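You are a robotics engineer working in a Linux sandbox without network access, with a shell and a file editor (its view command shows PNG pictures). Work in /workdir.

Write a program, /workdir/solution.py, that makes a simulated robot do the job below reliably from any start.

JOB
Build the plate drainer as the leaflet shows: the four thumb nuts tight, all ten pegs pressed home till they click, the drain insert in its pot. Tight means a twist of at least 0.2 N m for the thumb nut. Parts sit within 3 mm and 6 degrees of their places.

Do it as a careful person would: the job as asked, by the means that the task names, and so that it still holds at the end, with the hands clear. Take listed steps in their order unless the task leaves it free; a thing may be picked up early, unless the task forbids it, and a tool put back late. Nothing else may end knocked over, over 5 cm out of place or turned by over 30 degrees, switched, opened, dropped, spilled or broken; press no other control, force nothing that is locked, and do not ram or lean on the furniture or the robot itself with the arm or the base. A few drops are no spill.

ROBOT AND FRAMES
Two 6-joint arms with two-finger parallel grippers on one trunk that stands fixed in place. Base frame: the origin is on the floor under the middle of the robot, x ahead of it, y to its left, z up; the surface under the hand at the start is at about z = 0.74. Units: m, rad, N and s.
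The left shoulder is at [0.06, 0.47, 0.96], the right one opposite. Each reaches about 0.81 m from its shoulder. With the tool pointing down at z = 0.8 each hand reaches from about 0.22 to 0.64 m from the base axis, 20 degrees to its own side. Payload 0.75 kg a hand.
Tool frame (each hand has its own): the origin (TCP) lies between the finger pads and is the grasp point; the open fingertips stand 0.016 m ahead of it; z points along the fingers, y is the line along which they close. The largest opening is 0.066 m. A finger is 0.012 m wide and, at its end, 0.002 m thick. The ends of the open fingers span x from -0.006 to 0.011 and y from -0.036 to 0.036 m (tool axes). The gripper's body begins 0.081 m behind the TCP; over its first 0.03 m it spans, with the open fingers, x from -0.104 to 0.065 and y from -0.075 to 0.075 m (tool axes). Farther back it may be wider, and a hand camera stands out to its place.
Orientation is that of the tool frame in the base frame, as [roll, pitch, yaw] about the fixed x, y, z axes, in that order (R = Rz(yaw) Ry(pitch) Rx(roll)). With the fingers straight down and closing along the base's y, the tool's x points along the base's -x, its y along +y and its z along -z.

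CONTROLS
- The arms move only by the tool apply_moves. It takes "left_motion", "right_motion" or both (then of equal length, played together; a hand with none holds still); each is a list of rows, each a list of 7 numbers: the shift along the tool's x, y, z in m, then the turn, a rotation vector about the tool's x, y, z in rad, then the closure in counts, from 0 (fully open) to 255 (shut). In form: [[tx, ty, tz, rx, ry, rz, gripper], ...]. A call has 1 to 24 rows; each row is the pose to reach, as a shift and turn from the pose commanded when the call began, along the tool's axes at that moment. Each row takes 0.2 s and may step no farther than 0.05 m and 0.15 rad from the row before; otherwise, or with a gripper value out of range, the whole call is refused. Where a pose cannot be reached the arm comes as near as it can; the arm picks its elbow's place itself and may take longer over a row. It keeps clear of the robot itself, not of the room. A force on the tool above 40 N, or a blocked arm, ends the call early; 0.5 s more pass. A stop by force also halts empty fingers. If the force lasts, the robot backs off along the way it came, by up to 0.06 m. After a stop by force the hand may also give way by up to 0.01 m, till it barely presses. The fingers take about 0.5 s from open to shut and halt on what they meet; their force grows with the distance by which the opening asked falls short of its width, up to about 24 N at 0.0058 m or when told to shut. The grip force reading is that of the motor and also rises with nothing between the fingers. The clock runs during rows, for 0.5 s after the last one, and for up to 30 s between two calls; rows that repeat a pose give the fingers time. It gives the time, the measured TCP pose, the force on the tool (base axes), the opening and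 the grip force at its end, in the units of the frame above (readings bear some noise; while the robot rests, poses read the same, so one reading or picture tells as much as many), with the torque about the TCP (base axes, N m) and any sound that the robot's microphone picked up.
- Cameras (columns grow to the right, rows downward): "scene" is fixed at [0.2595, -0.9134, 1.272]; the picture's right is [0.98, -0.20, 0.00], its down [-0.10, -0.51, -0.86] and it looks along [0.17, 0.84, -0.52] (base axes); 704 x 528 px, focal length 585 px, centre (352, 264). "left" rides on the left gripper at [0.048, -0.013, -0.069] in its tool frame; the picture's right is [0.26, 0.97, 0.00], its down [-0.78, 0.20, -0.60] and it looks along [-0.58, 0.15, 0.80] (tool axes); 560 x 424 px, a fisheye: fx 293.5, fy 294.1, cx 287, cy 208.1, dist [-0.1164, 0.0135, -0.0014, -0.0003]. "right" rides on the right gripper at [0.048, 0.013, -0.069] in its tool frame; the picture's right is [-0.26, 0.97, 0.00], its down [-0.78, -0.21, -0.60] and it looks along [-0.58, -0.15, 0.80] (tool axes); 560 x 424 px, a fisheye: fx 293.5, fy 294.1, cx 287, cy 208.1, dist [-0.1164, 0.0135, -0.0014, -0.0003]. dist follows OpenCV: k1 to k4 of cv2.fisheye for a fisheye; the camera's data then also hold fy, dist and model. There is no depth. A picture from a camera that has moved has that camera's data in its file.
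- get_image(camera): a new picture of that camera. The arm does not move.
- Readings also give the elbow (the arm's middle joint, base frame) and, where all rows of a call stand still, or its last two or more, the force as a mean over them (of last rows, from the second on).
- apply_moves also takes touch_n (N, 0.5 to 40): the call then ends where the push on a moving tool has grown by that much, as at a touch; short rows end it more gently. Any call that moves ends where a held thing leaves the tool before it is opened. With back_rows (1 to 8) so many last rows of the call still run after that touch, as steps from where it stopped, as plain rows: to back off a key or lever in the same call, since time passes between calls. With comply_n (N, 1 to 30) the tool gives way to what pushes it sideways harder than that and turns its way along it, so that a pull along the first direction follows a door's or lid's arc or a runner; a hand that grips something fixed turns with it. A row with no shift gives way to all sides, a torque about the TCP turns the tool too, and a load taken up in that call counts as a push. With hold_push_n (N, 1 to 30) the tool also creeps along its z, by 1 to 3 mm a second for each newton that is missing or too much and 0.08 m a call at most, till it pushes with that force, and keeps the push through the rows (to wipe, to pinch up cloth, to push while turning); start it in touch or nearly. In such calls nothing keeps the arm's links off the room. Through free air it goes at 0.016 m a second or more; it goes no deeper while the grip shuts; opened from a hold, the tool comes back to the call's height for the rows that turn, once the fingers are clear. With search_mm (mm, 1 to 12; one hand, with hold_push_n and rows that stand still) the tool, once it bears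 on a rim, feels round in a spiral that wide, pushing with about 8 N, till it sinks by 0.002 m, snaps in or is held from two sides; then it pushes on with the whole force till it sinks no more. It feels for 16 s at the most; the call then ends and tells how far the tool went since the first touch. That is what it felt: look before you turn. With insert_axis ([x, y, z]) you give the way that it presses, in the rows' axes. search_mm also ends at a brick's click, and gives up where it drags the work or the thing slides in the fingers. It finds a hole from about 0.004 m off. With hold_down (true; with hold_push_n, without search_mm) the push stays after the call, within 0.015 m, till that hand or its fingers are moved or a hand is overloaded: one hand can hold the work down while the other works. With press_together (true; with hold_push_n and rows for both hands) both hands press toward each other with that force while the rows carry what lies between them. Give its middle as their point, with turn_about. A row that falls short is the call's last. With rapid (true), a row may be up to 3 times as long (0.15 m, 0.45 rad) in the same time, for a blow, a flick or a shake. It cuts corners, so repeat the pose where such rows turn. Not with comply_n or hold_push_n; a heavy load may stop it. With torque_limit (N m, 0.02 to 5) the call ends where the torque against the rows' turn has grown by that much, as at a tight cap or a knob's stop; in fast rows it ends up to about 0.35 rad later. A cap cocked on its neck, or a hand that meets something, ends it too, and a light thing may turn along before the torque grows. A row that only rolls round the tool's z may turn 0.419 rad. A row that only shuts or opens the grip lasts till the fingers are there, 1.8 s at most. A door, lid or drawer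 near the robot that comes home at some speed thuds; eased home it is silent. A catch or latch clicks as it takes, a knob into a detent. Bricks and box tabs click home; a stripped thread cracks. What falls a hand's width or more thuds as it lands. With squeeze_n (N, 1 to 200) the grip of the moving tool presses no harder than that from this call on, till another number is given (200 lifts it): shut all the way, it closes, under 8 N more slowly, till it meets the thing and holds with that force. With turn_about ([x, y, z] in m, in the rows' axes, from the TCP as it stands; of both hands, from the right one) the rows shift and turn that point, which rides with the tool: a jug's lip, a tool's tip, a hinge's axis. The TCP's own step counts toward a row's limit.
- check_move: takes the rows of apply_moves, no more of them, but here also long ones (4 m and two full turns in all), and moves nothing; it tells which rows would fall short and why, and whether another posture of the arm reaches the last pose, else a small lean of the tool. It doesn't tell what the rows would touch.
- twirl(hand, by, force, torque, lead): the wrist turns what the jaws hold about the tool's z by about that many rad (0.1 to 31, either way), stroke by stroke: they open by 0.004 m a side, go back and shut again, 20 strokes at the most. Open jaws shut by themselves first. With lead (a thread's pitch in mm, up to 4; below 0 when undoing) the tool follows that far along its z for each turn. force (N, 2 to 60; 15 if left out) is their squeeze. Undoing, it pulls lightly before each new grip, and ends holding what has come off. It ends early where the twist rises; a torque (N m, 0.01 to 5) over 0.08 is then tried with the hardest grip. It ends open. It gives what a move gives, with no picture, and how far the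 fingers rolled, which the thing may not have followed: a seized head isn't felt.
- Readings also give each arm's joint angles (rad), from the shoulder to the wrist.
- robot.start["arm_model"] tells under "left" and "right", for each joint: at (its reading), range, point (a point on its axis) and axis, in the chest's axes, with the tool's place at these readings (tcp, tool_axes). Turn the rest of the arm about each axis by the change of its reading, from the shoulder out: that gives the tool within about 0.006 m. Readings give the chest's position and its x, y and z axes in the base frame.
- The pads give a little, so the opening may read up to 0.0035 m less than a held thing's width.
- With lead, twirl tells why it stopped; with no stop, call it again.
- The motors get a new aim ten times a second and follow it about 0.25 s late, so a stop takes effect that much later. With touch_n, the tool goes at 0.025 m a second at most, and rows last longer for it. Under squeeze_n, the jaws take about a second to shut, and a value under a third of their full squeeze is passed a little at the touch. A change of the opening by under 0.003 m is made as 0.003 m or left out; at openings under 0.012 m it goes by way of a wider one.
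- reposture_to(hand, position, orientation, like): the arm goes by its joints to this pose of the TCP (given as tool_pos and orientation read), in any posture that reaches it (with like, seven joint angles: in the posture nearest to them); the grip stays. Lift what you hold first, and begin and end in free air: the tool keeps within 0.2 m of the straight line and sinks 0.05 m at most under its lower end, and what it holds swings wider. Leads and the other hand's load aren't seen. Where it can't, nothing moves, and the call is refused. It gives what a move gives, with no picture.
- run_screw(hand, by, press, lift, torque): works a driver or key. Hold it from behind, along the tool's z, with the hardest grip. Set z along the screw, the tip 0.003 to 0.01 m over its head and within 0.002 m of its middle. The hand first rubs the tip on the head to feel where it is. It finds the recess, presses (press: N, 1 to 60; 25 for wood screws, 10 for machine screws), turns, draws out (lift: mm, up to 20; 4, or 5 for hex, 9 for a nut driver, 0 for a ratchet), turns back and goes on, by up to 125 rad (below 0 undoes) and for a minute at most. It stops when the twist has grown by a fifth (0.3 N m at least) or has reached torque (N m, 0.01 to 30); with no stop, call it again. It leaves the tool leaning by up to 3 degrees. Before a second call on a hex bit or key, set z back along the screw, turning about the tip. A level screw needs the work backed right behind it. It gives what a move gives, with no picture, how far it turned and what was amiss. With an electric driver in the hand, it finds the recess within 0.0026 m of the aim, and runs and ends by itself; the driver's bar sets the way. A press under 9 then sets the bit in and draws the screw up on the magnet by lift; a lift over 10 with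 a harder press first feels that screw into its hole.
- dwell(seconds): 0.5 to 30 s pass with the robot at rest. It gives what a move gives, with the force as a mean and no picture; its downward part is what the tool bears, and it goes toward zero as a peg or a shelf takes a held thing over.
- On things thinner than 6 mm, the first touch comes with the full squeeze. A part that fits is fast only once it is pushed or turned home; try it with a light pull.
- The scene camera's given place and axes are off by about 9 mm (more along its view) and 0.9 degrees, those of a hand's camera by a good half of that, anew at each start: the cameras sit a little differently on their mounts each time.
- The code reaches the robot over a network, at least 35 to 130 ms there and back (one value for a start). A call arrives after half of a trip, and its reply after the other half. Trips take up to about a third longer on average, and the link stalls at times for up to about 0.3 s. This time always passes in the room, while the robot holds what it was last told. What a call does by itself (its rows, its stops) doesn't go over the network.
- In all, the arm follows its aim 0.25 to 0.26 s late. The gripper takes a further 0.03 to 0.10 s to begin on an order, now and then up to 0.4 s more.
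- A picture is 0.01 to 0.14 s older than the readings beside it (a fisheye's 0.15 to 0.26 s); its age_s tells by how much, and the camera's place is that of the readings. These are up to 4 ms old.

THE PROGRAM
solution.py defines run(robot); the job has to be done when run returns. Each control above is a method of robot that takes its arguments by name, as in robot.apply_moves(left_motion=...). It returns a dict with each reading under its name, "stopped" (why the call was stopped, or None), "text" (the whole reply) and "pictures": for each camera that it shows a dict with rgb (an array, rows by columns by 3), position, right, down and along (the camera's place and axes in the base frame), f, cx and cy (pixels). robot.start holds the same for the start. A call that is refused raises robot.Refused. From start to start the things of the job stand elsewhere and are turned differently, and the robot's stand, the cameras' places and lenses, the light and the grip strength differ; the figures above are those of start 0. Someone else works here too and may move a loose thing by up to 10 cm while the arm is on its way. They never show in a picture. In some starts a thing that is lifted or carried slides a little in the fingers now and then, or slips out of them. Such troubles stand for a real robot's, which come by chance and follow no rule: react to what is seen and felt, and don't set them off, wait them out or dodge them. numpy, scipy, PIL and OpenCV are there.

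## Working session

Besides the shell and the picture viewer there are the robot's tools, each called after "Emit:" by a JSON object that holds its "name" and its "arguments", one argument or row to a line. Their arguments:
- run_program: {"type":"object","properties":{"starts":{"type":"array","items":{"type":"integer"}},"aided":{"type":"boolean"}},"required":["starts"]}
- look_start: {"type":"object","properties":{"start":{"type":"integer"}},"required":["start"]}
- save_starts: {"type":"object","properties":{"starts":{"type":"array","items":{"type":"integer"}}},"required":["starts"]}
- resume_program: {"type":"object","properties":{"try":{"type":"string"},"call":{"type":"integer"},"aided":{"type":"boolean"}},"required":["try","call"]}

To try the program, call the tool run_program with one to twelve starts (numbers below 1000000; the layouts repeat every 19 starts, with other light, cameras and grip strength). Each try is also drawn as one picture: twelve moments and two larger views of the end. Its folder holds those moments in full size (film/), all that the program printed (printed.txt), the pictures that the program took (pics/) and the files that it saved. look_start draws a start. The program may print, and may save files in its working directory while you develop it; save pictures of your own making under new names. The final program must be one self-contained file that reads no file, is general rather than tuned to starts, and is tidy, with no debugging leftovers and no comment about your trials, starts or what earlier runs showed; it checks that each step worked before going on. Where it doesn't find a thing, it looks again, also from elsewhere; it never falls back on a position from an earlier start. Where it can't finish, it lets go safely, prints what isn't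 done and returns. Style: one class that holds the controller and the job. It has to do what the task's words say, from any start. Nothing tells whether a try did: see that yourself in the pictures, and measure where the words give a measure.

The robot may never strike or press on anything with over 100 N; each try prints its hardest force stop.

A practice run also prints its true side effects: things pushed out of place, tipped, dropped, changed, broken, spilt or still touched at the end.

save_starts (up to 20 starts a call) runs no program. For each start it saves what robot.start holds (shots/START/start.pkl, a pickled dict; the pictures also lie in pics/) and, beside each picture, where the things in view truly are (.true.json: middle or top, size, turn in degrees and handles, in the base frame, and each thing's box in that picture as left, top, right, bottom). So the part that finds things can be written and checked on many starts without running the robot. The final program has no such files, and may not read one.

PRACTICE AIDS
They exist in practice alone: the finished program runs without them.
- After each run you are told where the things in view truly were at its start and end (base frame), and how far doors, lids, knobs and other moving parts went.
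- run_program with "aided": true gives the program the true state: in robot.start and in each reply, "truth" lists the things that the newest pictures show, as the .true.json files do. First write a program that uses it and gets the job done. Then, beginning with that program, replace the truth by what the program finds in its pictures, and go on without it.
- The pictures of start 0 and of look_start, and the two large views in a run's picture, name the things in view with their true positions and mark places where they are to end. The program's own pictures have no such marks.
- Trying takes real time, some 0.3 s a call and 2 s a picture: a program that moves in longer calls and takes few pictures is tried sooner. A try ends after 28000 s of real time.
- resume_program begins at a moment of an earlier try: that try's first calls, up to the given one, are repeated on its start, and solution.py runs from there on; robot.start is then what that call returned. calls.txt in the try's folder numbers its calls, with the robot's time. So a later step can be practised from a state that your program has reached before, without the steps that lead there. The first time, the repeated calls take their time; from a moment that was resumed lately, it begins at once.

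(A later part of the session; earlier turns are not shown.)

```bash
cd /workdir && ls && wc -l src/*.py && ls runs | tail -8 && cat ex/flip0.py
```

```text
build.py
dev
ex
pics
py
runs
shots
solution.py
src
start0
v
   148 src/a_geo.py
   114 src/b_shape.py
   230 src/c_vision.py
   199 src/d_find.py
   268 src/e_plan.py
   741 src/f_job.py
   395 src/g_fit.py
  2095 total
047_start51
048_start54
049_start47
049_start50
049_start53
049_start56
050_start56
051_start56
S.n=182; job.read(job.robot.start); job.field=job.ground<TABLE+.04
for a in job.arms: a.command=a.reading; a.in_step=False; a.opening=0.066
rail=[t for t in job.of_kind('rail') if not t.seat][0]; job.things=[t for t in job.things if t is not rail]
job.search('rail',np.array([.49,.13,.76])); rail=job.things[-1]
def tr(tag):
    job.robot.get_image(camera='scene')
    say(tag,[(t['centre'],t['yaw'],t['tilt']) for t in S.truth if 'rail' in str(t.get('name'))] if S.truth else None)
_play=job.play
def play(rows,**k):
    r=_play(rows,**k); tr('   truth'); return r
job.play=play
say(job.persist(job.restage,rail))
say([brief(t) for t in job.of_kind('rail')],[t.pose[2,2] for t in job.of_kind('rail')])
```

```bash
cd /workdir && cat src/f_job.py
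```

```text
# ---------------------------------------------------------------- the job

# The left hand's poses for the survey: x, y, z, yaw and tilt in degrees. The right mirrors them.
SURVEY = [(0.27, 0.15, 1.03, 0, 0), (0.40, 0.15, 1.00, 0, 0), (0.50, 0.15, 0.92, -20, 15),
          (0.42, 0.15, 0.90, -75, 25), (0.42, 0.19, 0.93, -140, 10), (0.42, 0.36, 0.97, -70, 10),
          (0.56, 0.40, 1.00, 0, 10), (0.56, 0.30, 0.98, 60, 0), (0.47, 0.15, 0.93, 80, -15),
          (0.47, 0.17, 0.93, 130, -28), (0.36, 0.30, 0.93, 20, 0), (0.42, 0.42, 1.02, 0, 0),
          (0.28, 0.40, 1.03, 0, 0)]
COUNTS = {"pot": 1, "peg": 10, "nut": 4, "rail": 2, "bearer": 2, "insert": 1, "board": 2}

# How far each joint stays from its aim while its angle falls, rests or rises: of itself,
# and per metre of the lever on which the hand's weight pulls at it.
LAG = np.array([[2.4, 0.7, 6.2, 2.0, 4.0, 3.3], [0, -2.8, -0.5, 0, 0.2, 0],
                [-2.6, -6.4, -7.2, -2.0, -3.6, -3.8]]) / 1000
SAG = np.array([[0, shoulder, 0.021, 0.075, 0.06, 0] for shoulder in (0.091, 0.057, 0.022)])
STIFFNESS = np.array([100.0, 250.0, 230.0, 40.0, 130.0, 10.0])
DEAD = np.array([1.0, 1.2, 2.0, 3.0, 3.0, 3.0]) / 1000
ROLL_LIMIT = 2.85

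# Where a part is tried on its seat, each time after a fresh look: outward from the shoulder, and across.
# A bar is tried along its length, away from the camera, since that is where a picture leaves most doubt.
PECKS = np.array([(0, 0), (0, 0), (-0.7, 0), (0.7, 0), (0, 0.7), (0, -0.7), (0, 0), (-1.4, 0), (1.4, 0),
                  (0, 1.4), (0, -1.4), (-2.2, 0), (2.2, 0), (0, 0)]) / 1000
BAR_PECKS = np.outer([-0.4, -0.4, -1.5, 0.7, -0.4, -2.7, -1.5, -3.9, 1.8, -0.4, -2.7, -5.1, -3.9, 0.7, 3], (0.001, 0))

# The tool's way, over the middle of a free lane, in turning a rail end over end.
VAULT = np.array([frame((0, 0, 0.27), pointing(0)), frame((0.135, 0, 0.26), pointing(0, 0.55))]
                 + [frame((0.135 - 0.245 * np.sin(a), 0, 0.021 + 0.214 * np.cos(a)), pointing(0, 0.55 * np.cos(a)))
                    for a in np.linspace(0, np.pi / 2, 10)])


def seats():
    """Where each part goes on the base, in the leaflet's order, and how deep it sinks to get there."""
    def seat(name, kind, u, v, z, depth, yaw=0.0):
        return Record(name=name, kind=kind, pose=shift(u, v, z) @ spin(z=yaw), depth=depth)

    (left, far), (right, near) = STUDS[0], STUDS[3]
    middle, rows = (left + right) / 2, (("far", far), ("near", near))
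    sides = (("right", right), ("left", left))
    return ([seat(f"{side} bearer", "bearer", u, 0, 0.014, 0.042, np.pi / 2) for side, u in sides]
            + [seat(f"{row} rail", "rail", middle, v, 0.031, 0.026) for row, v in rows]
            + [seat(f"{row} {side} nut", "nut", u, v, 0.047, 0.008) for side, u in sides for row, v in rows]
            + [seat(f"peg {number} of the {row} row", "peg", middle + u, v, 0.069, 0.0135)
               for row, v in rows for number, u in enumerate(PEG_HOLES, 1)]
            + [seat("pot", "pot", RING, 0, 0.046, 0.011), seat("insert", "insert", RING, 0, 0.059, 0.077)])


def raised(pose, height):
    return shift(z=height) @ pose


def between(start, goals, step, turn):
    """Evenly spaced poses along straight lines through the goals."""
    path = []
    for goal in goals:
        whole = gap(start, goal)
        count = int(max(size(whole[:3]) / step, size(whole[3:]) / turn)) + 1
        path += [nudged(start, whole * (index + 1) / count) for index in range(count)]
        start = goal
    return path


def eased(start, path):
    """A path with a gentle start and a gentle end."""
    path = [nudged(start, gap(start, path[0]) * 0.35)] + path
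    return path[:-1] + [nudged(path[-2], gap(*path[-2:]) * share) for share in (0.6, 0.88, 1)]


def hand_tilt(in_hand):
    """How far the hand is tilted against the axis of a part that lies so in it."""
    return np.arctan2(in_hand[0, 2], -in_hand[2, 2])


def outside_base(pose, points):
    """How far points lie outside the footprint of a base that stands at a pose."""
    return (np.abs(carry(inverse(pose), points)[..., :2]) - (0.1675, 0.085)).max(-1)


class DrainerJob:
    """Controls both arms and builds the drainer."""

    def __init__(self, robot):
        self.robot = robot
        self.arms = [Record(name=name, side=side, shoulder=shift(0.06, side * 0.47, 0.96),
                            root=shift(0.06, side * 0.47, 0.96), offsets=np.zeros(6), mount=None,
                            learned=np.zeros((3, 6)), opening=0.066, held=None, in_step=False, setbacks=[])
                     for name, side in (("left", 1), ("right", -1))]
        self.things, self.open_seats = [], seats()
        self.base = self.place = self.edge = self.field = self.allowed = None
        self.ground = np.full(GRID_X.shape, TABLE + 0.13)
        self.heard = ""
        self.read(robot.start)
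        for arm in self.arms:
            arm.command = arm.reading

    # ------------------------------------------------------------ moving

    def read(self, reply):
        self.heard += str(reply.get("heard", ""))
        for arm in self.arms:
            axes = Rotation.from_euler("xyz", reply[arm.name + "_orientation"]).as_matrix()
            arm.reading = frame(reply[arm.name + "_tool_pos"], axes)
            arm.joints = backward(inverse(arm.shoulder) @ arm.reading)[0][0]
            arm.pose = arm.root @ forward(arm.joints + arm.offsets)[0]
            arm.width = reply[arm.name + "_grip_width"]
            arm.twist = -np.dot(reply[arm.name + "_ft_torque"], arm.pose[:3, 2])
            if arm.held:
                arm.held.pose = arm.pose @ arm.in_hand
        return reply

    def reposture(self, arm, pose):
        """Goes to a pose by the joints, after which the commanded pose is known exactly."""
        joints = backward(inverse(arm.root) @ pose)[0][0] - arm.offsets
        command = arm.shoulder @ forward(joints - self.lag(arm, joints, np.ones(6, int)))[0]
        with suppress(self.robot.Refused):
            self.read(self.robot.reposture_to(
                hand=arm.name, position=command[:3, 3].tolist(),
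                orientation=Rotation.from_matrix(command[:3, :3]).as_euler("xyz").tolist()))
            arm.command, arm.in_step = command, True

    def play(self, rows, **options):
        """Plays rows of six numbers per arm. Tells whether they all ran.

        Here and below, an InterruptedError names a part that is no longer where it was thought to be.
        """
        motions = {}
        for arm, steps in rows:
            counts = round(255 * (1 - arm.opening / 0.066))
            motions[arm.name + "_motion"] = [[*map(float, step), counts] for step in steps]
        reply = self.read(self.robot.apply_moves(**motions, **options))
        done = not reply["stopped"] and "short by" not in reply["text"]
        for arm, steps in rows:
            arm.command = arm.command @ twist(steps[-1]) if done else arm.reading
        for arm in self.arms:
            arm.in_step &= done
        for arm in self.arms:
            if arm.held and arm.width < arm.hold.width - 0.0055:
                thing, arm.held = arm.held, None
                raise InterruptedError(thing)
        return done

    def send(self, plans):
        """Takes each arm through its commanded poses, in as many calls as that needs."""
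        paths = [(arm, between(arm.command, commands, 0.049, 0.148)) for arm, commands in plans]
        count = max(len(path) for _, path in paths)
        paths = [(arm, path + path[-1:] * (count - len(path))) for arm, path in paths]
        return all(self.play([(arm, [gap(np.eye(4), inverse(arm.command) @ pose)
                                     for pose in path[first:first + 20]]) for arm, path in paths])
                   for first in range(0, count, 20))

    @staticmethod
    def lag(arm, joints, way):
        """How far the joints will stay from their aims, each falling (0), resting (1) or rising (2)."""
        levers = -leverage(joints, shift(z=-0.1))[2]
        return (LAG + arm.learned + SAG * levers)[way, np.arange(6)]

    def learn(self, arm, gain):
        """Takes over a share of the lag that was not foreseen in a move through free air."""
        aim = backward(inverse(arm.shoulder) @ arm.command)[0][0]
        error = np.clip(arm.joints - aim - self.lag(arm, arm.joints, arm.way), -0.006, 0.006)
        arm.learned[arm.way, np.arange(6)] += gain * error * (arm.way != 1)
        arm.learned[1] = (arm.learned[0] + arm.learned[2]) / 2

    def steer(self, arm, poses, push=0.0):
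        """The commands that make a soft arm pass through true poses and end with a downward push."""
        passed, arm.way, aims = arm.joints, np.ones(6, int), []
        for joints in backward(inverse(arm.root) @ np.array(poses))[0] - arm.offsets:
            moved = np.abs(joints - passed) > DEAD
            arm.way = np.where(moved, np.where(joints > passed, 2, 0), arm.way)
            passed = np.where(moved, joints, passed)
            aims.append(joints - self.lag(arm, joints, arm.way))
        if push:
            aims[-1] = aims[-1] - push * leverage(joints, np.eye(4))[2] / STIFFNESS
        return list(arm.shoulder @ forward(aims))

    def move(self, arm, goals, step=0.01, push=0.0, wait=1):
        """Moves the tool along straight lines. Tells whether nothing stopped it or held it up."""
        path = between(arm.pose, goals, step, 0.135)
        commands = self.steer(arm, eased(arm.pose, path) if step > 0.02 else path, push)
        return self.send([(arm, commands + commands[-1:] * wait)]) and abs(arm.pose[2, 3] - path[-1][2, 3]) < 0.008

    def jog(self, arm, turn, rows=1, brace=0.0):
        """Turns some joints by so much. Friction holds the others, which may be braced for a push."""
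        arm.way = 1 + np.sign(turn).astype(int)
        steps = arm.joints + np.outer(np.r_[1:rows + 1, rows] / rows, turn)
        steps[-2:] -= brace * (turn == 0) * leverage(arm.joints, arm.in_hand)[2] / STIFFNESS
        return self.send([(arm, list(arm.shoulder @ forward(steps - self.lag(arm, steps[-1], arm.way))))])

    def bow(self, arm, depth, brace=0.0):
        """Lowers or raises the held part by the shoulder alone, which keeps closest to its line."""
        shoulder = -depth / leverage(arm.joints, arm.in_hand)[2, 1]
        return self.jog(arm, np.eye(6)[1] * shoulder, int(abs(depth) / 0.005) + 1, brace)

    def move_both(self, paths):
        plans = [(arm, self.steer(arm, path)) for arm, path in zip(self.arms, paths)]
        return self.send([(arm, commands + commands[-1:]) for arm, commands in plans])

    def settle(self, arm, goal, within):
        """Moves to a pose in free air, and corrects what is left over along each axis."""
        for _ in range(3):
            if not self.move(arm, [goal]):
                return False
            self.learn(arm, 0.2)
            if size(gap(arm.pose, goal)[:3] / within) < 1:
                break
        return True

    def fall_in_step(self, arm):
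        """After a stop, the commanded pose is in doubt till the arm has been sent somewhere by its joints."""
        if not arm.in_step:
            self.reposture(arm, arm.pose)

    def grip(self, arm, opening):
        """Sets the fingers, with the arm at ease where it is."""
        arm.opening = min(opening, 0.066)
        return self.send([(arm, self.steer(arm, [arm.pose]))]) and self.fingers_there(arm)

    def fingers_there(self, arm):
        if arm.opening and abs(arm.width - arm.opening) > 0.004:
            return self.play([(arm, [np.zeros(6)])])
        return True

    def land(self, without=None):
        return relief(self.ground, [thing for thing in self.things if thing is not without])

    def travel(self, arm, goal):
        """Goes to a tool pose over everything on the way, once the other arm has made room."""
        other = self.arms[arm is self.arms[0]]
        if size(other.pose[:2, 3] - other.root[:2, 3]) > 0.3:
            self.park(other)
        return self.cross(arm, goal)

    def cross(self, arm, goal):
        self.fall_in_step(arm)
        points = [BODY, fingers(max(arm.width, arm.opening))[::3]]
        if arm.held:
            points.append(carry(arm.in_hand, SKINS[arm.held.kind][::5]))
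        return self.move(arm, route(arm, goal, self.land(arm.held), np.vstack(points)), step=0.044)

    def park(self, arm):
        self.cross(arm, frame((0.29, arm.side * 0.42, 1.02), pointing(0)))

    # ------------------------------------------------------------ seeing

    def picture(self, arm):
        picture = self.robot.get_image(camera=arm.name)["pictures"][arm.name]
        rgb = cv2.GaussianBlur(picture["rgb"].astype(np.float32), (0, 0), 0.7)
        lens = {key: picture[key] for key in ("f", "fy", "cx", "cy", "dist")}
        rows, columns = np.indices(rgb.shape[:2])
        inside = np.hypot(columns - lens["cx"], rows - lens["cy"]) < 0.945 * lens["f"]
        blank = np.where(np.pad(inside[2:-2, 2:-2], 2), -9, 9).astype(np.float32)
        given = frame(picture["position"], squared([picture[key] for key in ("right", "down", "along")]))
        return Record(arm=arm, lens=lens, rgb=rgb, blank=blank, given=given, reading=arm.reading, width=arm.width)

    @staticmethod
    def register(view):
        """Works out where a view's camera truly was, and what the fingers hide in it."""
        arm = view.arm
        view.joints = backward(inverse(arm.shoulder) @ view.given @ inverse(arm.given_mount))[0][0]
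        view.camera = arm.root @ forward(view.joints + arm.offsets)[0] @ arm.mount
        view.hand = view.blank.copy()
        for part in finger_shape(view.width):
            paint(view.hand, view.lens, inverse(arm.mount), part, 9, 3)
        view.cover = view.hand
        return view

    def look(self, arm):
        return self.register(self.picture(arm))

    def survey(self, swerve):
        """Pictures of the whole table from both hands."""
        def pose(arm, x, y, z, yaw, tilt):
            return frame((x, arm.side * y, z), pointing(arm.side * np.radians(yaw + swerve), np.radians(tilt)))

        for arm in self.arms[::-1]:
            self.reposture(arm, pose(arm, *SURVEY[0]))
        views = []
        for stop in SURVEY:
            self.move_both([between(arm.pose, [pose(arm, *stop)], 0.04, 0.135) for arm in self.arms])
            views += [self.picture(arm) for arm in self.arms]
        return views

    def calibrate(self, views):
        """Finds the base, and the errors of both arms and their cameras from how they see it."""
        for arm in self.arms:
            own = [view for view in views if view.arm is arm]
            given = np.mean([inverse(view.reading) @ view.given for view in own], 0)
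            arm.given_mount = frame(given[:3, 3], squared(given[:3, :3].T))
            arm.fingers = find_fingers(own, arm.given_mount)
            arm.mount = inverse(arm.fingers) @ arm.given_mount
        base, near = None, [view for view in views if abs(view.reading[1, 3]) < 0.38]
< truncated lines 294-467 >
... 0.94, 0.98, 1.02)])
            clear = clearance(land.wide, poses, np.r_[BODY, fingers(0.066)]) > 0.03
            self.travel(arm, poses[np.argmax(clear) if clear.any() else -1])
            views.append(self.look(arm))
        return views

    def search(self, kind, last_seen):
        """Looks for a part of a kind that is not accounted for: where it last was, then everywhere."""
        places = [np.array([self.edge + ahead, y]) for ahead in (0.1, 0.27) for y in (-0.45, -0.15, 0.15, 0.45)]
        views = []
        for place in [last_seen[:2]] + sorted(places, key=lambda place: size(place - last_seen[:2])):
            views += self.look_round(place)
            found = discover(kind, 1, views[-9:], self.things, self.field, 0.56)
            if found:
                break
        else:
            found = discover(kind, 1, views, self.things, self.field, 0.4)
        if not found:
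            raise LookupError(f"the next {kind} was not found")
        self.things += found

    def persist(self, step, *arguments):
        """Tries a step. If a part goes astray in it, that part is looked for and the step gives None."""
        try:
            return step(*arguments)
        except InterruptedError as astray:
            thing, = astray.args
        self.things = [other for other in self.things if other is not thing]
        if outside_base(self.base.pose, thing.pose[:3, 3]) < 0.03:
            self.find_base()
        return self.search(thing.kind, thing.pose[:3, 3])

    # ------------------------------------------------------------ handling

    def pick(self, thing, way):
        """Takes a part up, after a look from close by. Leaves it if it lies the other way round."""
        arm, tool = way.arm, thing.pose @ way.tool
        arm.opening = 0.066 if thing.kind != "peg" else 0.05
        if self.travel(arm, raised(tool, 0.042)):
            self.sight_loose(thing, self.look(arm))
            if size(gap(tool, thing.pose @ way.tool)[3:]) > 1:
                return False
            tool, arm.opening = thing.pose @ way.tool, way.grip.opening
            if (self.settle(arm, raised(tool, 0.03), (0.0015, 0.0015, 0.02)) and self.move(arm, [tool], step=0.012)
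                    and self.grip(arm, 0) and abs(arm.width - way.grip.width + 0.0015) < 0.0045):
                slip, taken = carry(inverse(arm.pose), tool[:3, 3]) * [1, 0, 1], arm.pose
                arm.held, arm.hold, arm.in_hand, arm.source = thing, way.grip, shift(*slip) @ way.held, thing.pose
                if self.move(arm, [raised(taken, 0.04 if thing.kind == "peg" else 0.025)], step=0.008):
                    return True
                self.move(arm, [taken], step=0.008)
        arm.setbacks.append(tool)
        self.let_go(arm, way.grip.opening)
        raise InterruptedError(thing)

    def let_go(self, arm, opening):
        """Opens the fingers and draws them back."""
        arm.held = None
        self.grip(arm, opening)
        self.fall_in_step(arm)
        back = arm.pose @ shift(z=-0.015)
        self.move(arm, [back, raised(back, 0.03)], step=0.015)

    def put_down(self, arm, released, rested):
        """Sets the held part down at a pose, and sees how it has come to rest."""
        thing = arm.held
        tool = released @ inverse(arm.in_hand)
        self.travel(arm, raised(tool, 0.025))
        self.sight_held(arm, self.look(arm))
        pose = resting(thing.kind, released[:3, 3], tool[:3, :3] @ arm.in_hand[:3, :3],
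                       underside(thing.kind, released))
        self.move(arm, [pose @ inverse(arm.in_hand)], step=0.008)
        thing.pose = frame((*thing.pose[:2, 3], rested[2, 3]), rested[:3, :3])
        self.let_go(arm, arm.hold.width + 0.016)
        self.sight_loose(thing, self.look(arm))

    def best_staging(self, thing, takes, ends, keep_out=False):
        """The best of the promising ways to put a part down that pass a full check."""
        land, passed = self.land(thing), []
        for plan in staging(self.arms, thing, takes, ends, land, self.allowed & ~np.bool_(keep_out))[:1500]:
            take = plan.take
            if any(size(plan.rested[:3, 3] - other.rested[:3, 3]) < 0.01 and other.total < np.inf for other in passed):
                continue
            tool = raised(plan.released @ inverse(take.held), 0.004 * bool(take.arm.held))
            plan.total = plan.cost + cheapest(take.arm, tool[None], take.grip.width + 0.016, land)[0]
            if plan.total < np.inf:
                then = ways(self.arms, thing.kind, plan.rested, land, lambda arm: ends[arm.name])
                plan.total += then[0].cost if then else 30 if plan.direct else 0
                passed.append(plan)
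                if len(passed) == 8:
                    break
        return min(passed, key=lambda plan: plan.total, default=None)

    def takes(self, thing, without=None):
        """The ways to take a part up with any grip; if there are none, those that leave less room."""
        def any_grip(_):
            return GRIPS[thing.kind]

        others = [other for other in self.things if other is not thing and other is not without]
        return (ways(self.arms, thing.kind, thing.pose, self.land(without), any_grip)
                or ways(self.arms, thing.kind, thing.pose,
                        lenient(relief(self.ground, others), 0.006 if thing.kind == "nut" else 0.002), any_grip, True))

    def restage(self, thing, ends=None, keep_out=False):
        """Moves a part to a better place and rights it as far as one grip allows. Tells whether it could."""
        if ends is None:
            seat = next(seat for seat in self.open_seats + seats() if seat.kind == thing.kind)
            ends = endings(self.arms, seat.kind, self.place @ seat.pose, relief(self.ground, []))
        takes = self.takes(thing)
        if thing.kind == "rail" and thing.pose[2, 2] < -0.5:
            return any(self.turn_over(thing, take, keep_out) for take in takes)
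        plan = takes and self.best_staging(thing, takes, ends, keep_out)
        if plan and self.pick(thing, plan.take):
            self.put_down(plan.take.arm, plan.released, plan.rested)
        return bool(plan)

    def turn_over(self, rail, take, keep_out):
        """Turns a rail that lies on its back end over end. Tells whether there was room for that.

        Held lightly by one end it hangs down; the other end is then set down, and the hand backs off in an arc.
        """
        arm, land = take.arm, self.land(rail)
        spots = np.array([(*spot, yaw) for yaw in np.arange(-1.5, 1.6, 0.25)
                          for spot in level_spots(land, self.allowed & ~np.bool_(keep_out), 0.26, 0.05, yaw)])
        if not len(spots):
            return False
        lanes = np.array([frame(spot[:3], rot(UP * spot[4])) for spot in spots])
        cost, index = cheapest(arm, lanes @ VAULT[-1], 0.046, land,
                               spots[:, 3] + sum(strain(arm, lanes @ pose) for pose in VAULT[:2]))
        if cost < np.inf and self.pick(rail, take):
            self.travel(arm, lanes[index] @ VAULT[0])
            try:
                self.play([(arm, np.zeros((10, 6)))], squeeze_n=3)
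                self.move(arm, lanes[index] @ VAULT[1:], step=0.015)
            finally:
                self.play([(arm, np.zeros((1, 6)))], squeeze_n=200)
            rail.pose = lanes[index] @ shift(z=0.009)
            self.let_go(arm, 0.046)
            self.sight_loose(rail, self.look(arm))
        return cost < np.inf

    def make_room(self, thing, keep_out=False):
        """Moves away a loose neighbour of a part that the hand cannot get at, or else looks at it again."""
        def hindrance(other):
            return not self.takes(thing, other), size(other.pose[:2, 3] - thing.pose[:2, 3]) - other.pose[2, 3]

        near = [other for other in self.loose() if other is not thing
                and size(other.pose[:2, 3] - thing.pose[:2, 3]) < 0.2]
        keep_out = keep_out | (np.hypot(GRID_X - thing.pose[0, 3], GRID_Y - thing.pose[1, 3]) < 0.2)
        if not any(self.restage(other, keep_out=keep_out) for other in sorted(near, key=hindrance)):
            raise InterruptedError(thing)

    def shove_off(self, thing, keep_out):
        if not self.restage(thing, keep_out=keep_out):
            self.make_room(thing, keep_out)

    def set_aside(self, arm, ends):
        """Puts the held part down where it can be taken afresh."""
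        take = Record(arm=arm, grip=arm.hold, held=arm.in_hand, cost=0.0)
        plan = self.best_staging(arm.held, [take], ends) or Record(released=arm.source, rested=arm.source)
        self.put_down(arm, plan.released, plan.rested)

    def swivel(self, arm, tilt):
        """Stands the held peg on its foot and swings the hand round its cap, to another tilt."""
        def swung(pose, cap, angle):
            return pose @ frame(cap) @ spin(y=angle) @ frame(-cap)

        land, cap = self.land(arm.held), carry(arm.in_hand, [0, 0, 0.031])
        angle = hand_tilt(arm.in_hand) - tilt
        spots = level_spots(land, self.allowed, 0.03, 0.03, 0)
        stands = np.array([shift(x, y, z + 0.0425) @ turn for x, y, z, _ in spots for turn in TURNINGS["peg"][::2]])
        tools = stands @ inverse(arm.in_hand)
        extra = (strain(arm, swung(tools, cap, -angle)) + np.repeat(spots[:, 3], 12)
                 + 3 * size(stands[:, :2, 3] - arm.pose[:2, 3]))
        cost, index = cheapest(arm, tools, arm.hold.width, land, extra)
        if cost == np.inf:
            return
        self.travel(arm, raised(tools[index], 0.02))
        self.move(arm, [raised(tools[index], -0.007)], step=0.008)
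        start = raised(arm.pose, -0.0045)
        self.move(arm, [swung(start, cap, -angle * share) for share in np.arange(1, 9) / 8])
        arm.in_hand = swung(np.eye(4), cap, angle) @ arm.in_hand
        self.move(arm, [raised(arm.pose, 0.02)])

    # ------------------------------------------------------------ drawing the base near

    def work_place(self):
        """Where the base is in reach of both upright hands: at the table's edge, between the boards."""
        def merit(pose):
            room = [outside_base(pose, carry(board.pose, SKINS["board"][::7])).min() for board in self.of_kind("board")]
            return min(room + [0.008]) - 0.2 * abs(pose[1, 3] + 0.015)

        return max((frame((max(self.edge + 0.08, 0.38), y, TABLE), rot(-UP * np.pi / 2))
                    for y in np.arange(-0.06, 0.06, 0.002)), key=merit)

    def bring_base(self):
        """Clears the way, and slides the base to the work place. With parts on it, it may be farther off."""
        goal, laden = self.place, any(thing.seat for thing in self.things)
        for _ in range(16):
            miss = gap(self.base.pose, goal) / (4 if laden else 1)
            if size(miss[:2]) < 0.008 and abs(miss[5]) < 0.05:
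                return
            path = [self.base.pose] + between(self.base.pose, [goal], 0.02, 0.04)
            clouds = [(carry(thing.pose, SKINS[thing.kind][::5]), thing) for thing in self.loose()]
            margins = [(min(outside_base(pose, cloud).min() for pose in path), thing) for cloud, thing in clouds]
            margin, nearest = min(margins, key=lambda pair: pair[0], default=(1.0, None))
            holds = margin > 0.006 and self.rim_holds(path)
            if holds:
                self.drag(goal, holds)
                continue
            if margin > 0.006 and laden:
                return
            if margin > 0.006:
                nearest = min(margins, key=lambda pair: pair[0] - 0.08 * (pair[1].kind in ("pot", "insert")))[1]
            grid = np.dstack([GRID_X, GRID_Y, GRID_X])
            sweep = np.min([outside_base(pose, grid) for pose in path], 0)
            self.persist(self.shove_off, nearest, sweep < (0.12 if nearest.kind in ("pot", "insert") else 0.025))
        raise LookupError("the base could not be drawn near")

    def rim_holds(self, path):
        """For each arm, a tool pose on its own half of the base's near rim that is free all along a path."""
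        holds, land = [], self.land(self.base)
        for arm in self.arms:
            tools = np.array([shift(-arm.side * u, -0.083, 0.0105) @ spin(z=end) @ spin(y=tilt) @ frame(axes=DOWN)
                              @ shift(-0.004, 0, -0.0145)
                              for u in np.arange(0.09, 0.145, 0.01) for end in (0, np.pi)
                              for tilt in (0, 0.15, -0.15, 0.3, -0.3, -0.45)])
            cost = np.array([0 if (arm.side * carry(tool, BODY)[:, 0]).max() < -0.018 else np.inf for tool in tools])
            for pose in path[::2] + path[-1:]:
                free = ((clearance(land.wide, pose @ tools, BODY) > 0.008)
                        & (clearance(land.tight, pose @ tools, fingers(0.02)[::2]) > 0))
                cost = np.maximum(cost, np.where(free, strain(arm, pose @ tools), np.inf))
            if cost.min() == np.inf:
                return None
            holds.append(tools[cost.argmin()])
        return holds

    def drag(self, goal, holds):
        """Slides the base by its near rim, with one hand toward each end."""
        for arm, hold in zip(self.arms, holds):
            arm.opening = 0.05
            self.cross(arm, raised(self.base.pose @ hold, 0.05))
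        for arm, hold in zip(self.arms, holds):
            expected = self.base.pose
            seen = self.sight_base(self.look(arm))
            if seen is None or size(gap(expected, seen)[:2]) > 0.012:
                self.let_go_both()
                self.find_base()
                return
            arm.opening = 0.02
            self.settle(arm, raised(seen @ hold, 0.02), (0.002, 0.002, 0.02))
            self.move(arm, [seen @ hold], step=0.008)
        for arm in self.arms:
            self.grip(arm, 0)
        path = between(self.base.pose, [goal], 0.012, 0.03)
        self.move_both([[pose @ inverse(self.base.pose) @ arm.pose for pose in path] for arm in self.arms])
        self.shift_base(goal)
        self.let_go_both()
        if all(self.sight_base(self.look(arm)) is None for arm in self.arms):
            self.find_base()

    def let_go_both(self):
        for arm in self.arms:
            self.grip(arm, max(arm.opening, 0.02))
        self.move_both([between(arm.pose, [raised(arm.pose, 0.07)], 0.02, 0.1) for arm in self.arms])

    def find_base(self):
        """Looks for the base from three sides, anywhere near where it last was."""
        views = self.look_round(self.base.pose[:3, 3])
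        spotted = [pose for view in views for pose in spot_base(view, self.base.pose, 0.13, 0.8)]
        rough = self.fit_base([self.base.pose] + spotted, views).pose
        guesses = [rough @ shift(x, y) for x in np.arange(-3, 4) * 0.025 for y in (0, -0.025, 0.025)]
        result = self.fit_base(guesses, views)
        if result.score < 0.45:
            raise LookupError("the base was lost from sight")
        self.shift_base(result.pose)
```

```bash
cd /workdir && sed -n 290,470p src/f_job.py
```

```text
            arm.given_mount = frame(given[:3, 3], squared(given[:3, :3].T))
            arm.fingers = find_fingers(own, arm.given_mount)
            arm.mount = inverse(arm.fingers) @ arm.given_mount
        base, near = None, [view for view in views if abs(view.reading[1, 3]) < 0.38]
        wide, narrow = ([0.015] * 3 + [0.05] * 3, (20, 12, 6, 4)), ([0.004] * 3 + [0.015] * 3, (10, 6, 4))
        for manner, enough in ((wide, 0.68), (wide, 0.64), (narrow, 0.6)):
            sightings = []
            for view in map(self.register, near):
                if base is None:
                    guesses = spot_base(view, frame((0.52, 0, TABLE), rot(-UP * np.pi / 2)), 0.14, 0.4)
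                else:
                    guesses = [shift(x, y) @ base for x, y in AROUND * 0.018 * (manner is wide)]
                result = best_fit(SHAPES["base"], guesses, [view], *manner, enough=enough + 0.05 * (manner is wide))
                if result.score > enough and result.count > 120:
                    sightings.append((view, result))
            if not sightings:
                return
            base = self.adjust(sightings)
        for view in views:
            self.register(view)
        if all(sum(view.arm is arm for view, _ in sightings) > 2 for arm in self.arms):
            self.base = Record(kind="base", pose=base, seat=None)

    def adjust(self, sightings):
        """Fits joint offsets, camera mounts and shoulder places so that all sightings of the base agree."""
        middle = np.median([result.pose for _, result in sightings], 0)
        start = frame((*middle[:2, 3], TABLE), rot(UP * heading(middle[:, 0])))
        doubt = np.r_[0.02, 0.012, 0.015, 0.05, 0.04, 0.05, [0.006] * 3, [0.008] * 3, [0.003] * 6]
        weights = []
        for view, result in sightings:
            swing = lever(result.pose[:3, 3] - view.camera[:3, 3]) * ([0.0004] * 3 + [0.0015] * 3)
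            weights.append(np.linalg.cholesky(np.linalg.inv(np.linalg.inv(result.info) + swing @ swing.T)).T)

        def misfit(values):
            base, misses = nudged(start, np.r_[values[36:38], 0, 0, 0, values[38]]), []
            for arm, own in zip(self.arms, values[:36].reshape(2, 18)):
                arm.offsets, arm.root = own[:6], arm.shoulder @ twist(own[12:])
                arm.mount = inverse(twist(own[6:12])) @ arm.given_mount
                misses += [own / doubt, gap(twist(own[6:12]), arm.fingers) / [7e-4, 7e-4, 1e-3, 3e-3, 4e-3, 3e-3]]
            tools = forward([view.joints + view.arm.offsets for view, _ in sightings])
            for (view, result), tool, weight in zip(sightings, tools, weights):
                camera = view.arm.root @ tool @ view.arm.mount
                misses.append(weight @ gap(result.pose, view.camera @ inverse(camera) @ base))
            return np.concatenate(misses)

        values = np.concatenate([np.r_[arm.offsets, gap(np.eye(4), arm.fingers), np.zeros(6)]
                                 for arm in self.arms] + [np.zeros(3)])
        for loss in ("soft_l1", "cauchy"):
            values = least_squares(misfit, values, x_scale=0.01, loss=loss, f_scale=1.5, ftol=1e-4).x
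        misfit(values)
        return nudged(start, np.r_[values[36:38], 0, 0, 0, values[38]])

    def take_stock(self, views):
        """Finds the parts, and chooses the place to work at."""
        self.things = [self.base]
        self.map_table(views)
        for kind, count in COUNTS.items():
            self.things += discover(kind, count, views, self.things, self.field, 0.5 if kind in HOLDS else 0.4)
        self.map_table(views)
        self.place = self.work_place()

    def complete_stock(self, views):
        """Looks from close by for the parts that the survey has left in doubt."""
        for kind in HOLDS:
            with suppress(LookupError):
                while len(self.of_kind(kind)) < COUNTS[kind]:
                    hints = discover(kind, 1, views, self.things, self.field, 0.25) + [self.base]
                    self.search(kind, hints[0].pose[:3, 3])

    def map_table(self, views):
        """Maps the table with what stands fixed on and about it."""
        pegs = [thing.pose[:3, 3] for thing in self.of_kind("peg")]
        middle = np.median(pegs, 0)[1] + 0.305 if pegs else self.base.pose[1, 3]
        self.edge, slope, foot = table_bounds(views, middle)
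        ahead, aside = GRID_X - self.edge, GRID_Y - middle
        leaflet = np.clip(1.9 * (GRID_X - foot - slope * GRID_Y + 0.003), 0, 0.26) * (np.abs(aside) < 0.225)
        basket = 0.09 * ((ahead > 0.28) & (aside < -0.437) | (ahead > 0.355) & (aside < -0.412))
        stand = 0.1 * (GRID_X < 0.195)
        holders = np.zeros(GRID_X.shape)
        for x, y, _ in pegs:
            holders[(np.abs(GRID_X - x) < 0.013) & (np.abs(GRID_Y - y) < 0.024)] = 0.034
        fixtures = np.maximum.reduce([leaflet, basket, stand])
        self.ground, self.field = TABLE + np.maximum(fixtures, holders), fixtures < 0.02
        self.allowed = (ahead > 0.015) & (ahead < 0.45) & (np.abs(aside) < 0.58) & (self.ground == TABLE)

    def of_kind(self, kind):
        return [thing for thing in self.things if thing.kind == kind]

    def loose(self):
        """The parts that are not yet fitted and can be put anywhere."""
        return [thing for thing in self.things if thing.kind in HOLDS and thing.kind != "peg" and not thing.seat]

    def cover_others(self, view, thing):
        cover_up(view, [other for other in self.things if other is not thing and other.kind != "board"])

    def fit_base(self, guesses, views):
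        """The best fit of the base from rough guesses, each with the fitted parts moved along."""
        best = Record(score=0.0, pose=self.base.pose)
        for pose in guesses:
            for _ in range(3):
                moved = pose @ inverse(self.base.pose)
                things = [Record(kind=thing.kind, pose=moved @ thing.pose if thing.seat else thing.pose)
                          for thing in self.things if thing.kind in HOLDS]
                for view in views:
                    cover_up(view, things)
                result = fit(SHAPES["base"], pose, views, [0.01, 0.01, 0.002, 0.01, 0.01, 0.05], (24, 12, 6, 4))
                pose = result.pose
            if result.score > best.score and result.count > 30 + 17 * len(views):
                best = result
        return best

    def sight_base(self, view):
        """The base's pose as this view has it. What lies on the base is moved along with it."""
        self.cover_others(view, self.base)
        result = fit(SHAPES["base"], self.base.pose, [view], [0.003, 0.003, 0.0018, 0.005, 0.005, 0.02], (14, 8, 4))
        if result.score < 0.6:
            result = max(result, self.fit_base([self.base.pose], [view]), key=lambda some: some.score)
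            if result.score < 0.5:
                return None
        self.shift_base(result.pose)
        return result.pose

    def shift_base(self, pose):
        old, pose = self.base.pose, frame((*pose[:2, 3], TABLE), rot(UP * heading(pose[:, 0])))
        for thing in self.things:
            if outside_base(old, thing.pose[:3, 3]) < 0 and all(thing is not arm.held for arm in self.arms):
                thing.pose = pose @ inverse(old) @ thing.pose
        self.base.pose = pose

    def sight_loose(self, thing, view):
        """Checks that a loose part lies about where it was, and refines its pose."""
        tilt = 0.015 if lean(thing.pose) < 0.03 else 0.06
        self.cover_others(view, thing)
        result = best_fit(SHAPES[thing.kind], [shift(x, y) @ thing.pose for x, y in AROUND * 0.005], [view],
                          [0.003, 0.003, 0.0015, tilt, tilt, 0.04], (14, 8, 4), enough=0.5)
        result = either_way(thing.kind, result, [view])
        if result.score < 0.38 or result.count < 20:
            raise InterruptedError(thing)
        thing.pose = result.pose

    def sight_held(self, arm, view, foot=False):
        """Refines where the held part lies in the hand. Tells whether it was seen there.

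        A peg swivels easily between the pads, so its foot is looked for along the whole swing.
        """
        own = [Record(lens=view.lens, rgb=view.rgb, cover=view.hand, camera=arm.mount)]
        parts, doubt = SHAPES[arm.held.kind], [0.002, 0.0007, 0.002, 0.02, 0.05, 0.02]
        pads = np.array([0.003, 0, 0.008])
        best = None
        for x, z, pitch in [(0, 0, 0)] + list(product((-0.004, 0.004), (0, 0.006), (-0.12, 0.12))):
            result = fit(parts, shift(x, 0, z) @ spin(y=pitch) @ arm.in_hand, own, doubt, (16, 8, 4), pads)
            if best is None or result.score > best.score + 0.03:
                best = result
            if best.score > 0.6:
                break
        seen = best.score > 0.3
        if foot and seen:
            swings = [frame(pads) @ spin(y=pitch) @ frame(-pads) for pitch in np.arange(-0.5, 0.51, 0.05)]
            best = best_fit(parts + [FOOT], [swing @ best.pose for swing in swings], own, doubt, about=pads)
            if best.score < 0.55:
                guesses = [shift(x, 0, z) @ swing @ arm.in_hand for x, z in AROUND * 0.004 for swing in swings]
                best = best_fit(parts + [FOOT], [best.pose] + guesses, own, doubt, about=pads)
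            seen = best.scores[-1] > 0.33
        if seen:
            arm.in_hand = best.pose
            arm.held.pose = arm.pose @ arm.in_hand
        return seen

    def look_round(self, place):
        """Pictures of a place from three sides."""
        arm = min(self.arms, key=lambda arm: size(place[:2] - arm.root[:2, 3]))
        outward = place[:2] - arm.root[:2, 3]
        over = arm.root[:2, 3] + unit(outward) * np.clip(size(outward), 0.25, 0.57)
        land, views = self.land(), []
        arm.opening = 0.066
        for turn in (-1.5, 0, 1.5):
            poses = np.array([frame((*over, z), pointing(heading(outward) + turn, 0.2, heading(outward)))
                              for z in (0.9, 0.94, 0.98, 1.02)])
            clear = clearance(land.wide, poses, np.r_[BODY, fingers(0.066)]) > 0.03
            self.travel(arm, poses[np.argmax(clear) if clear.any() else -1])
            views.append(self.look(arm))
```

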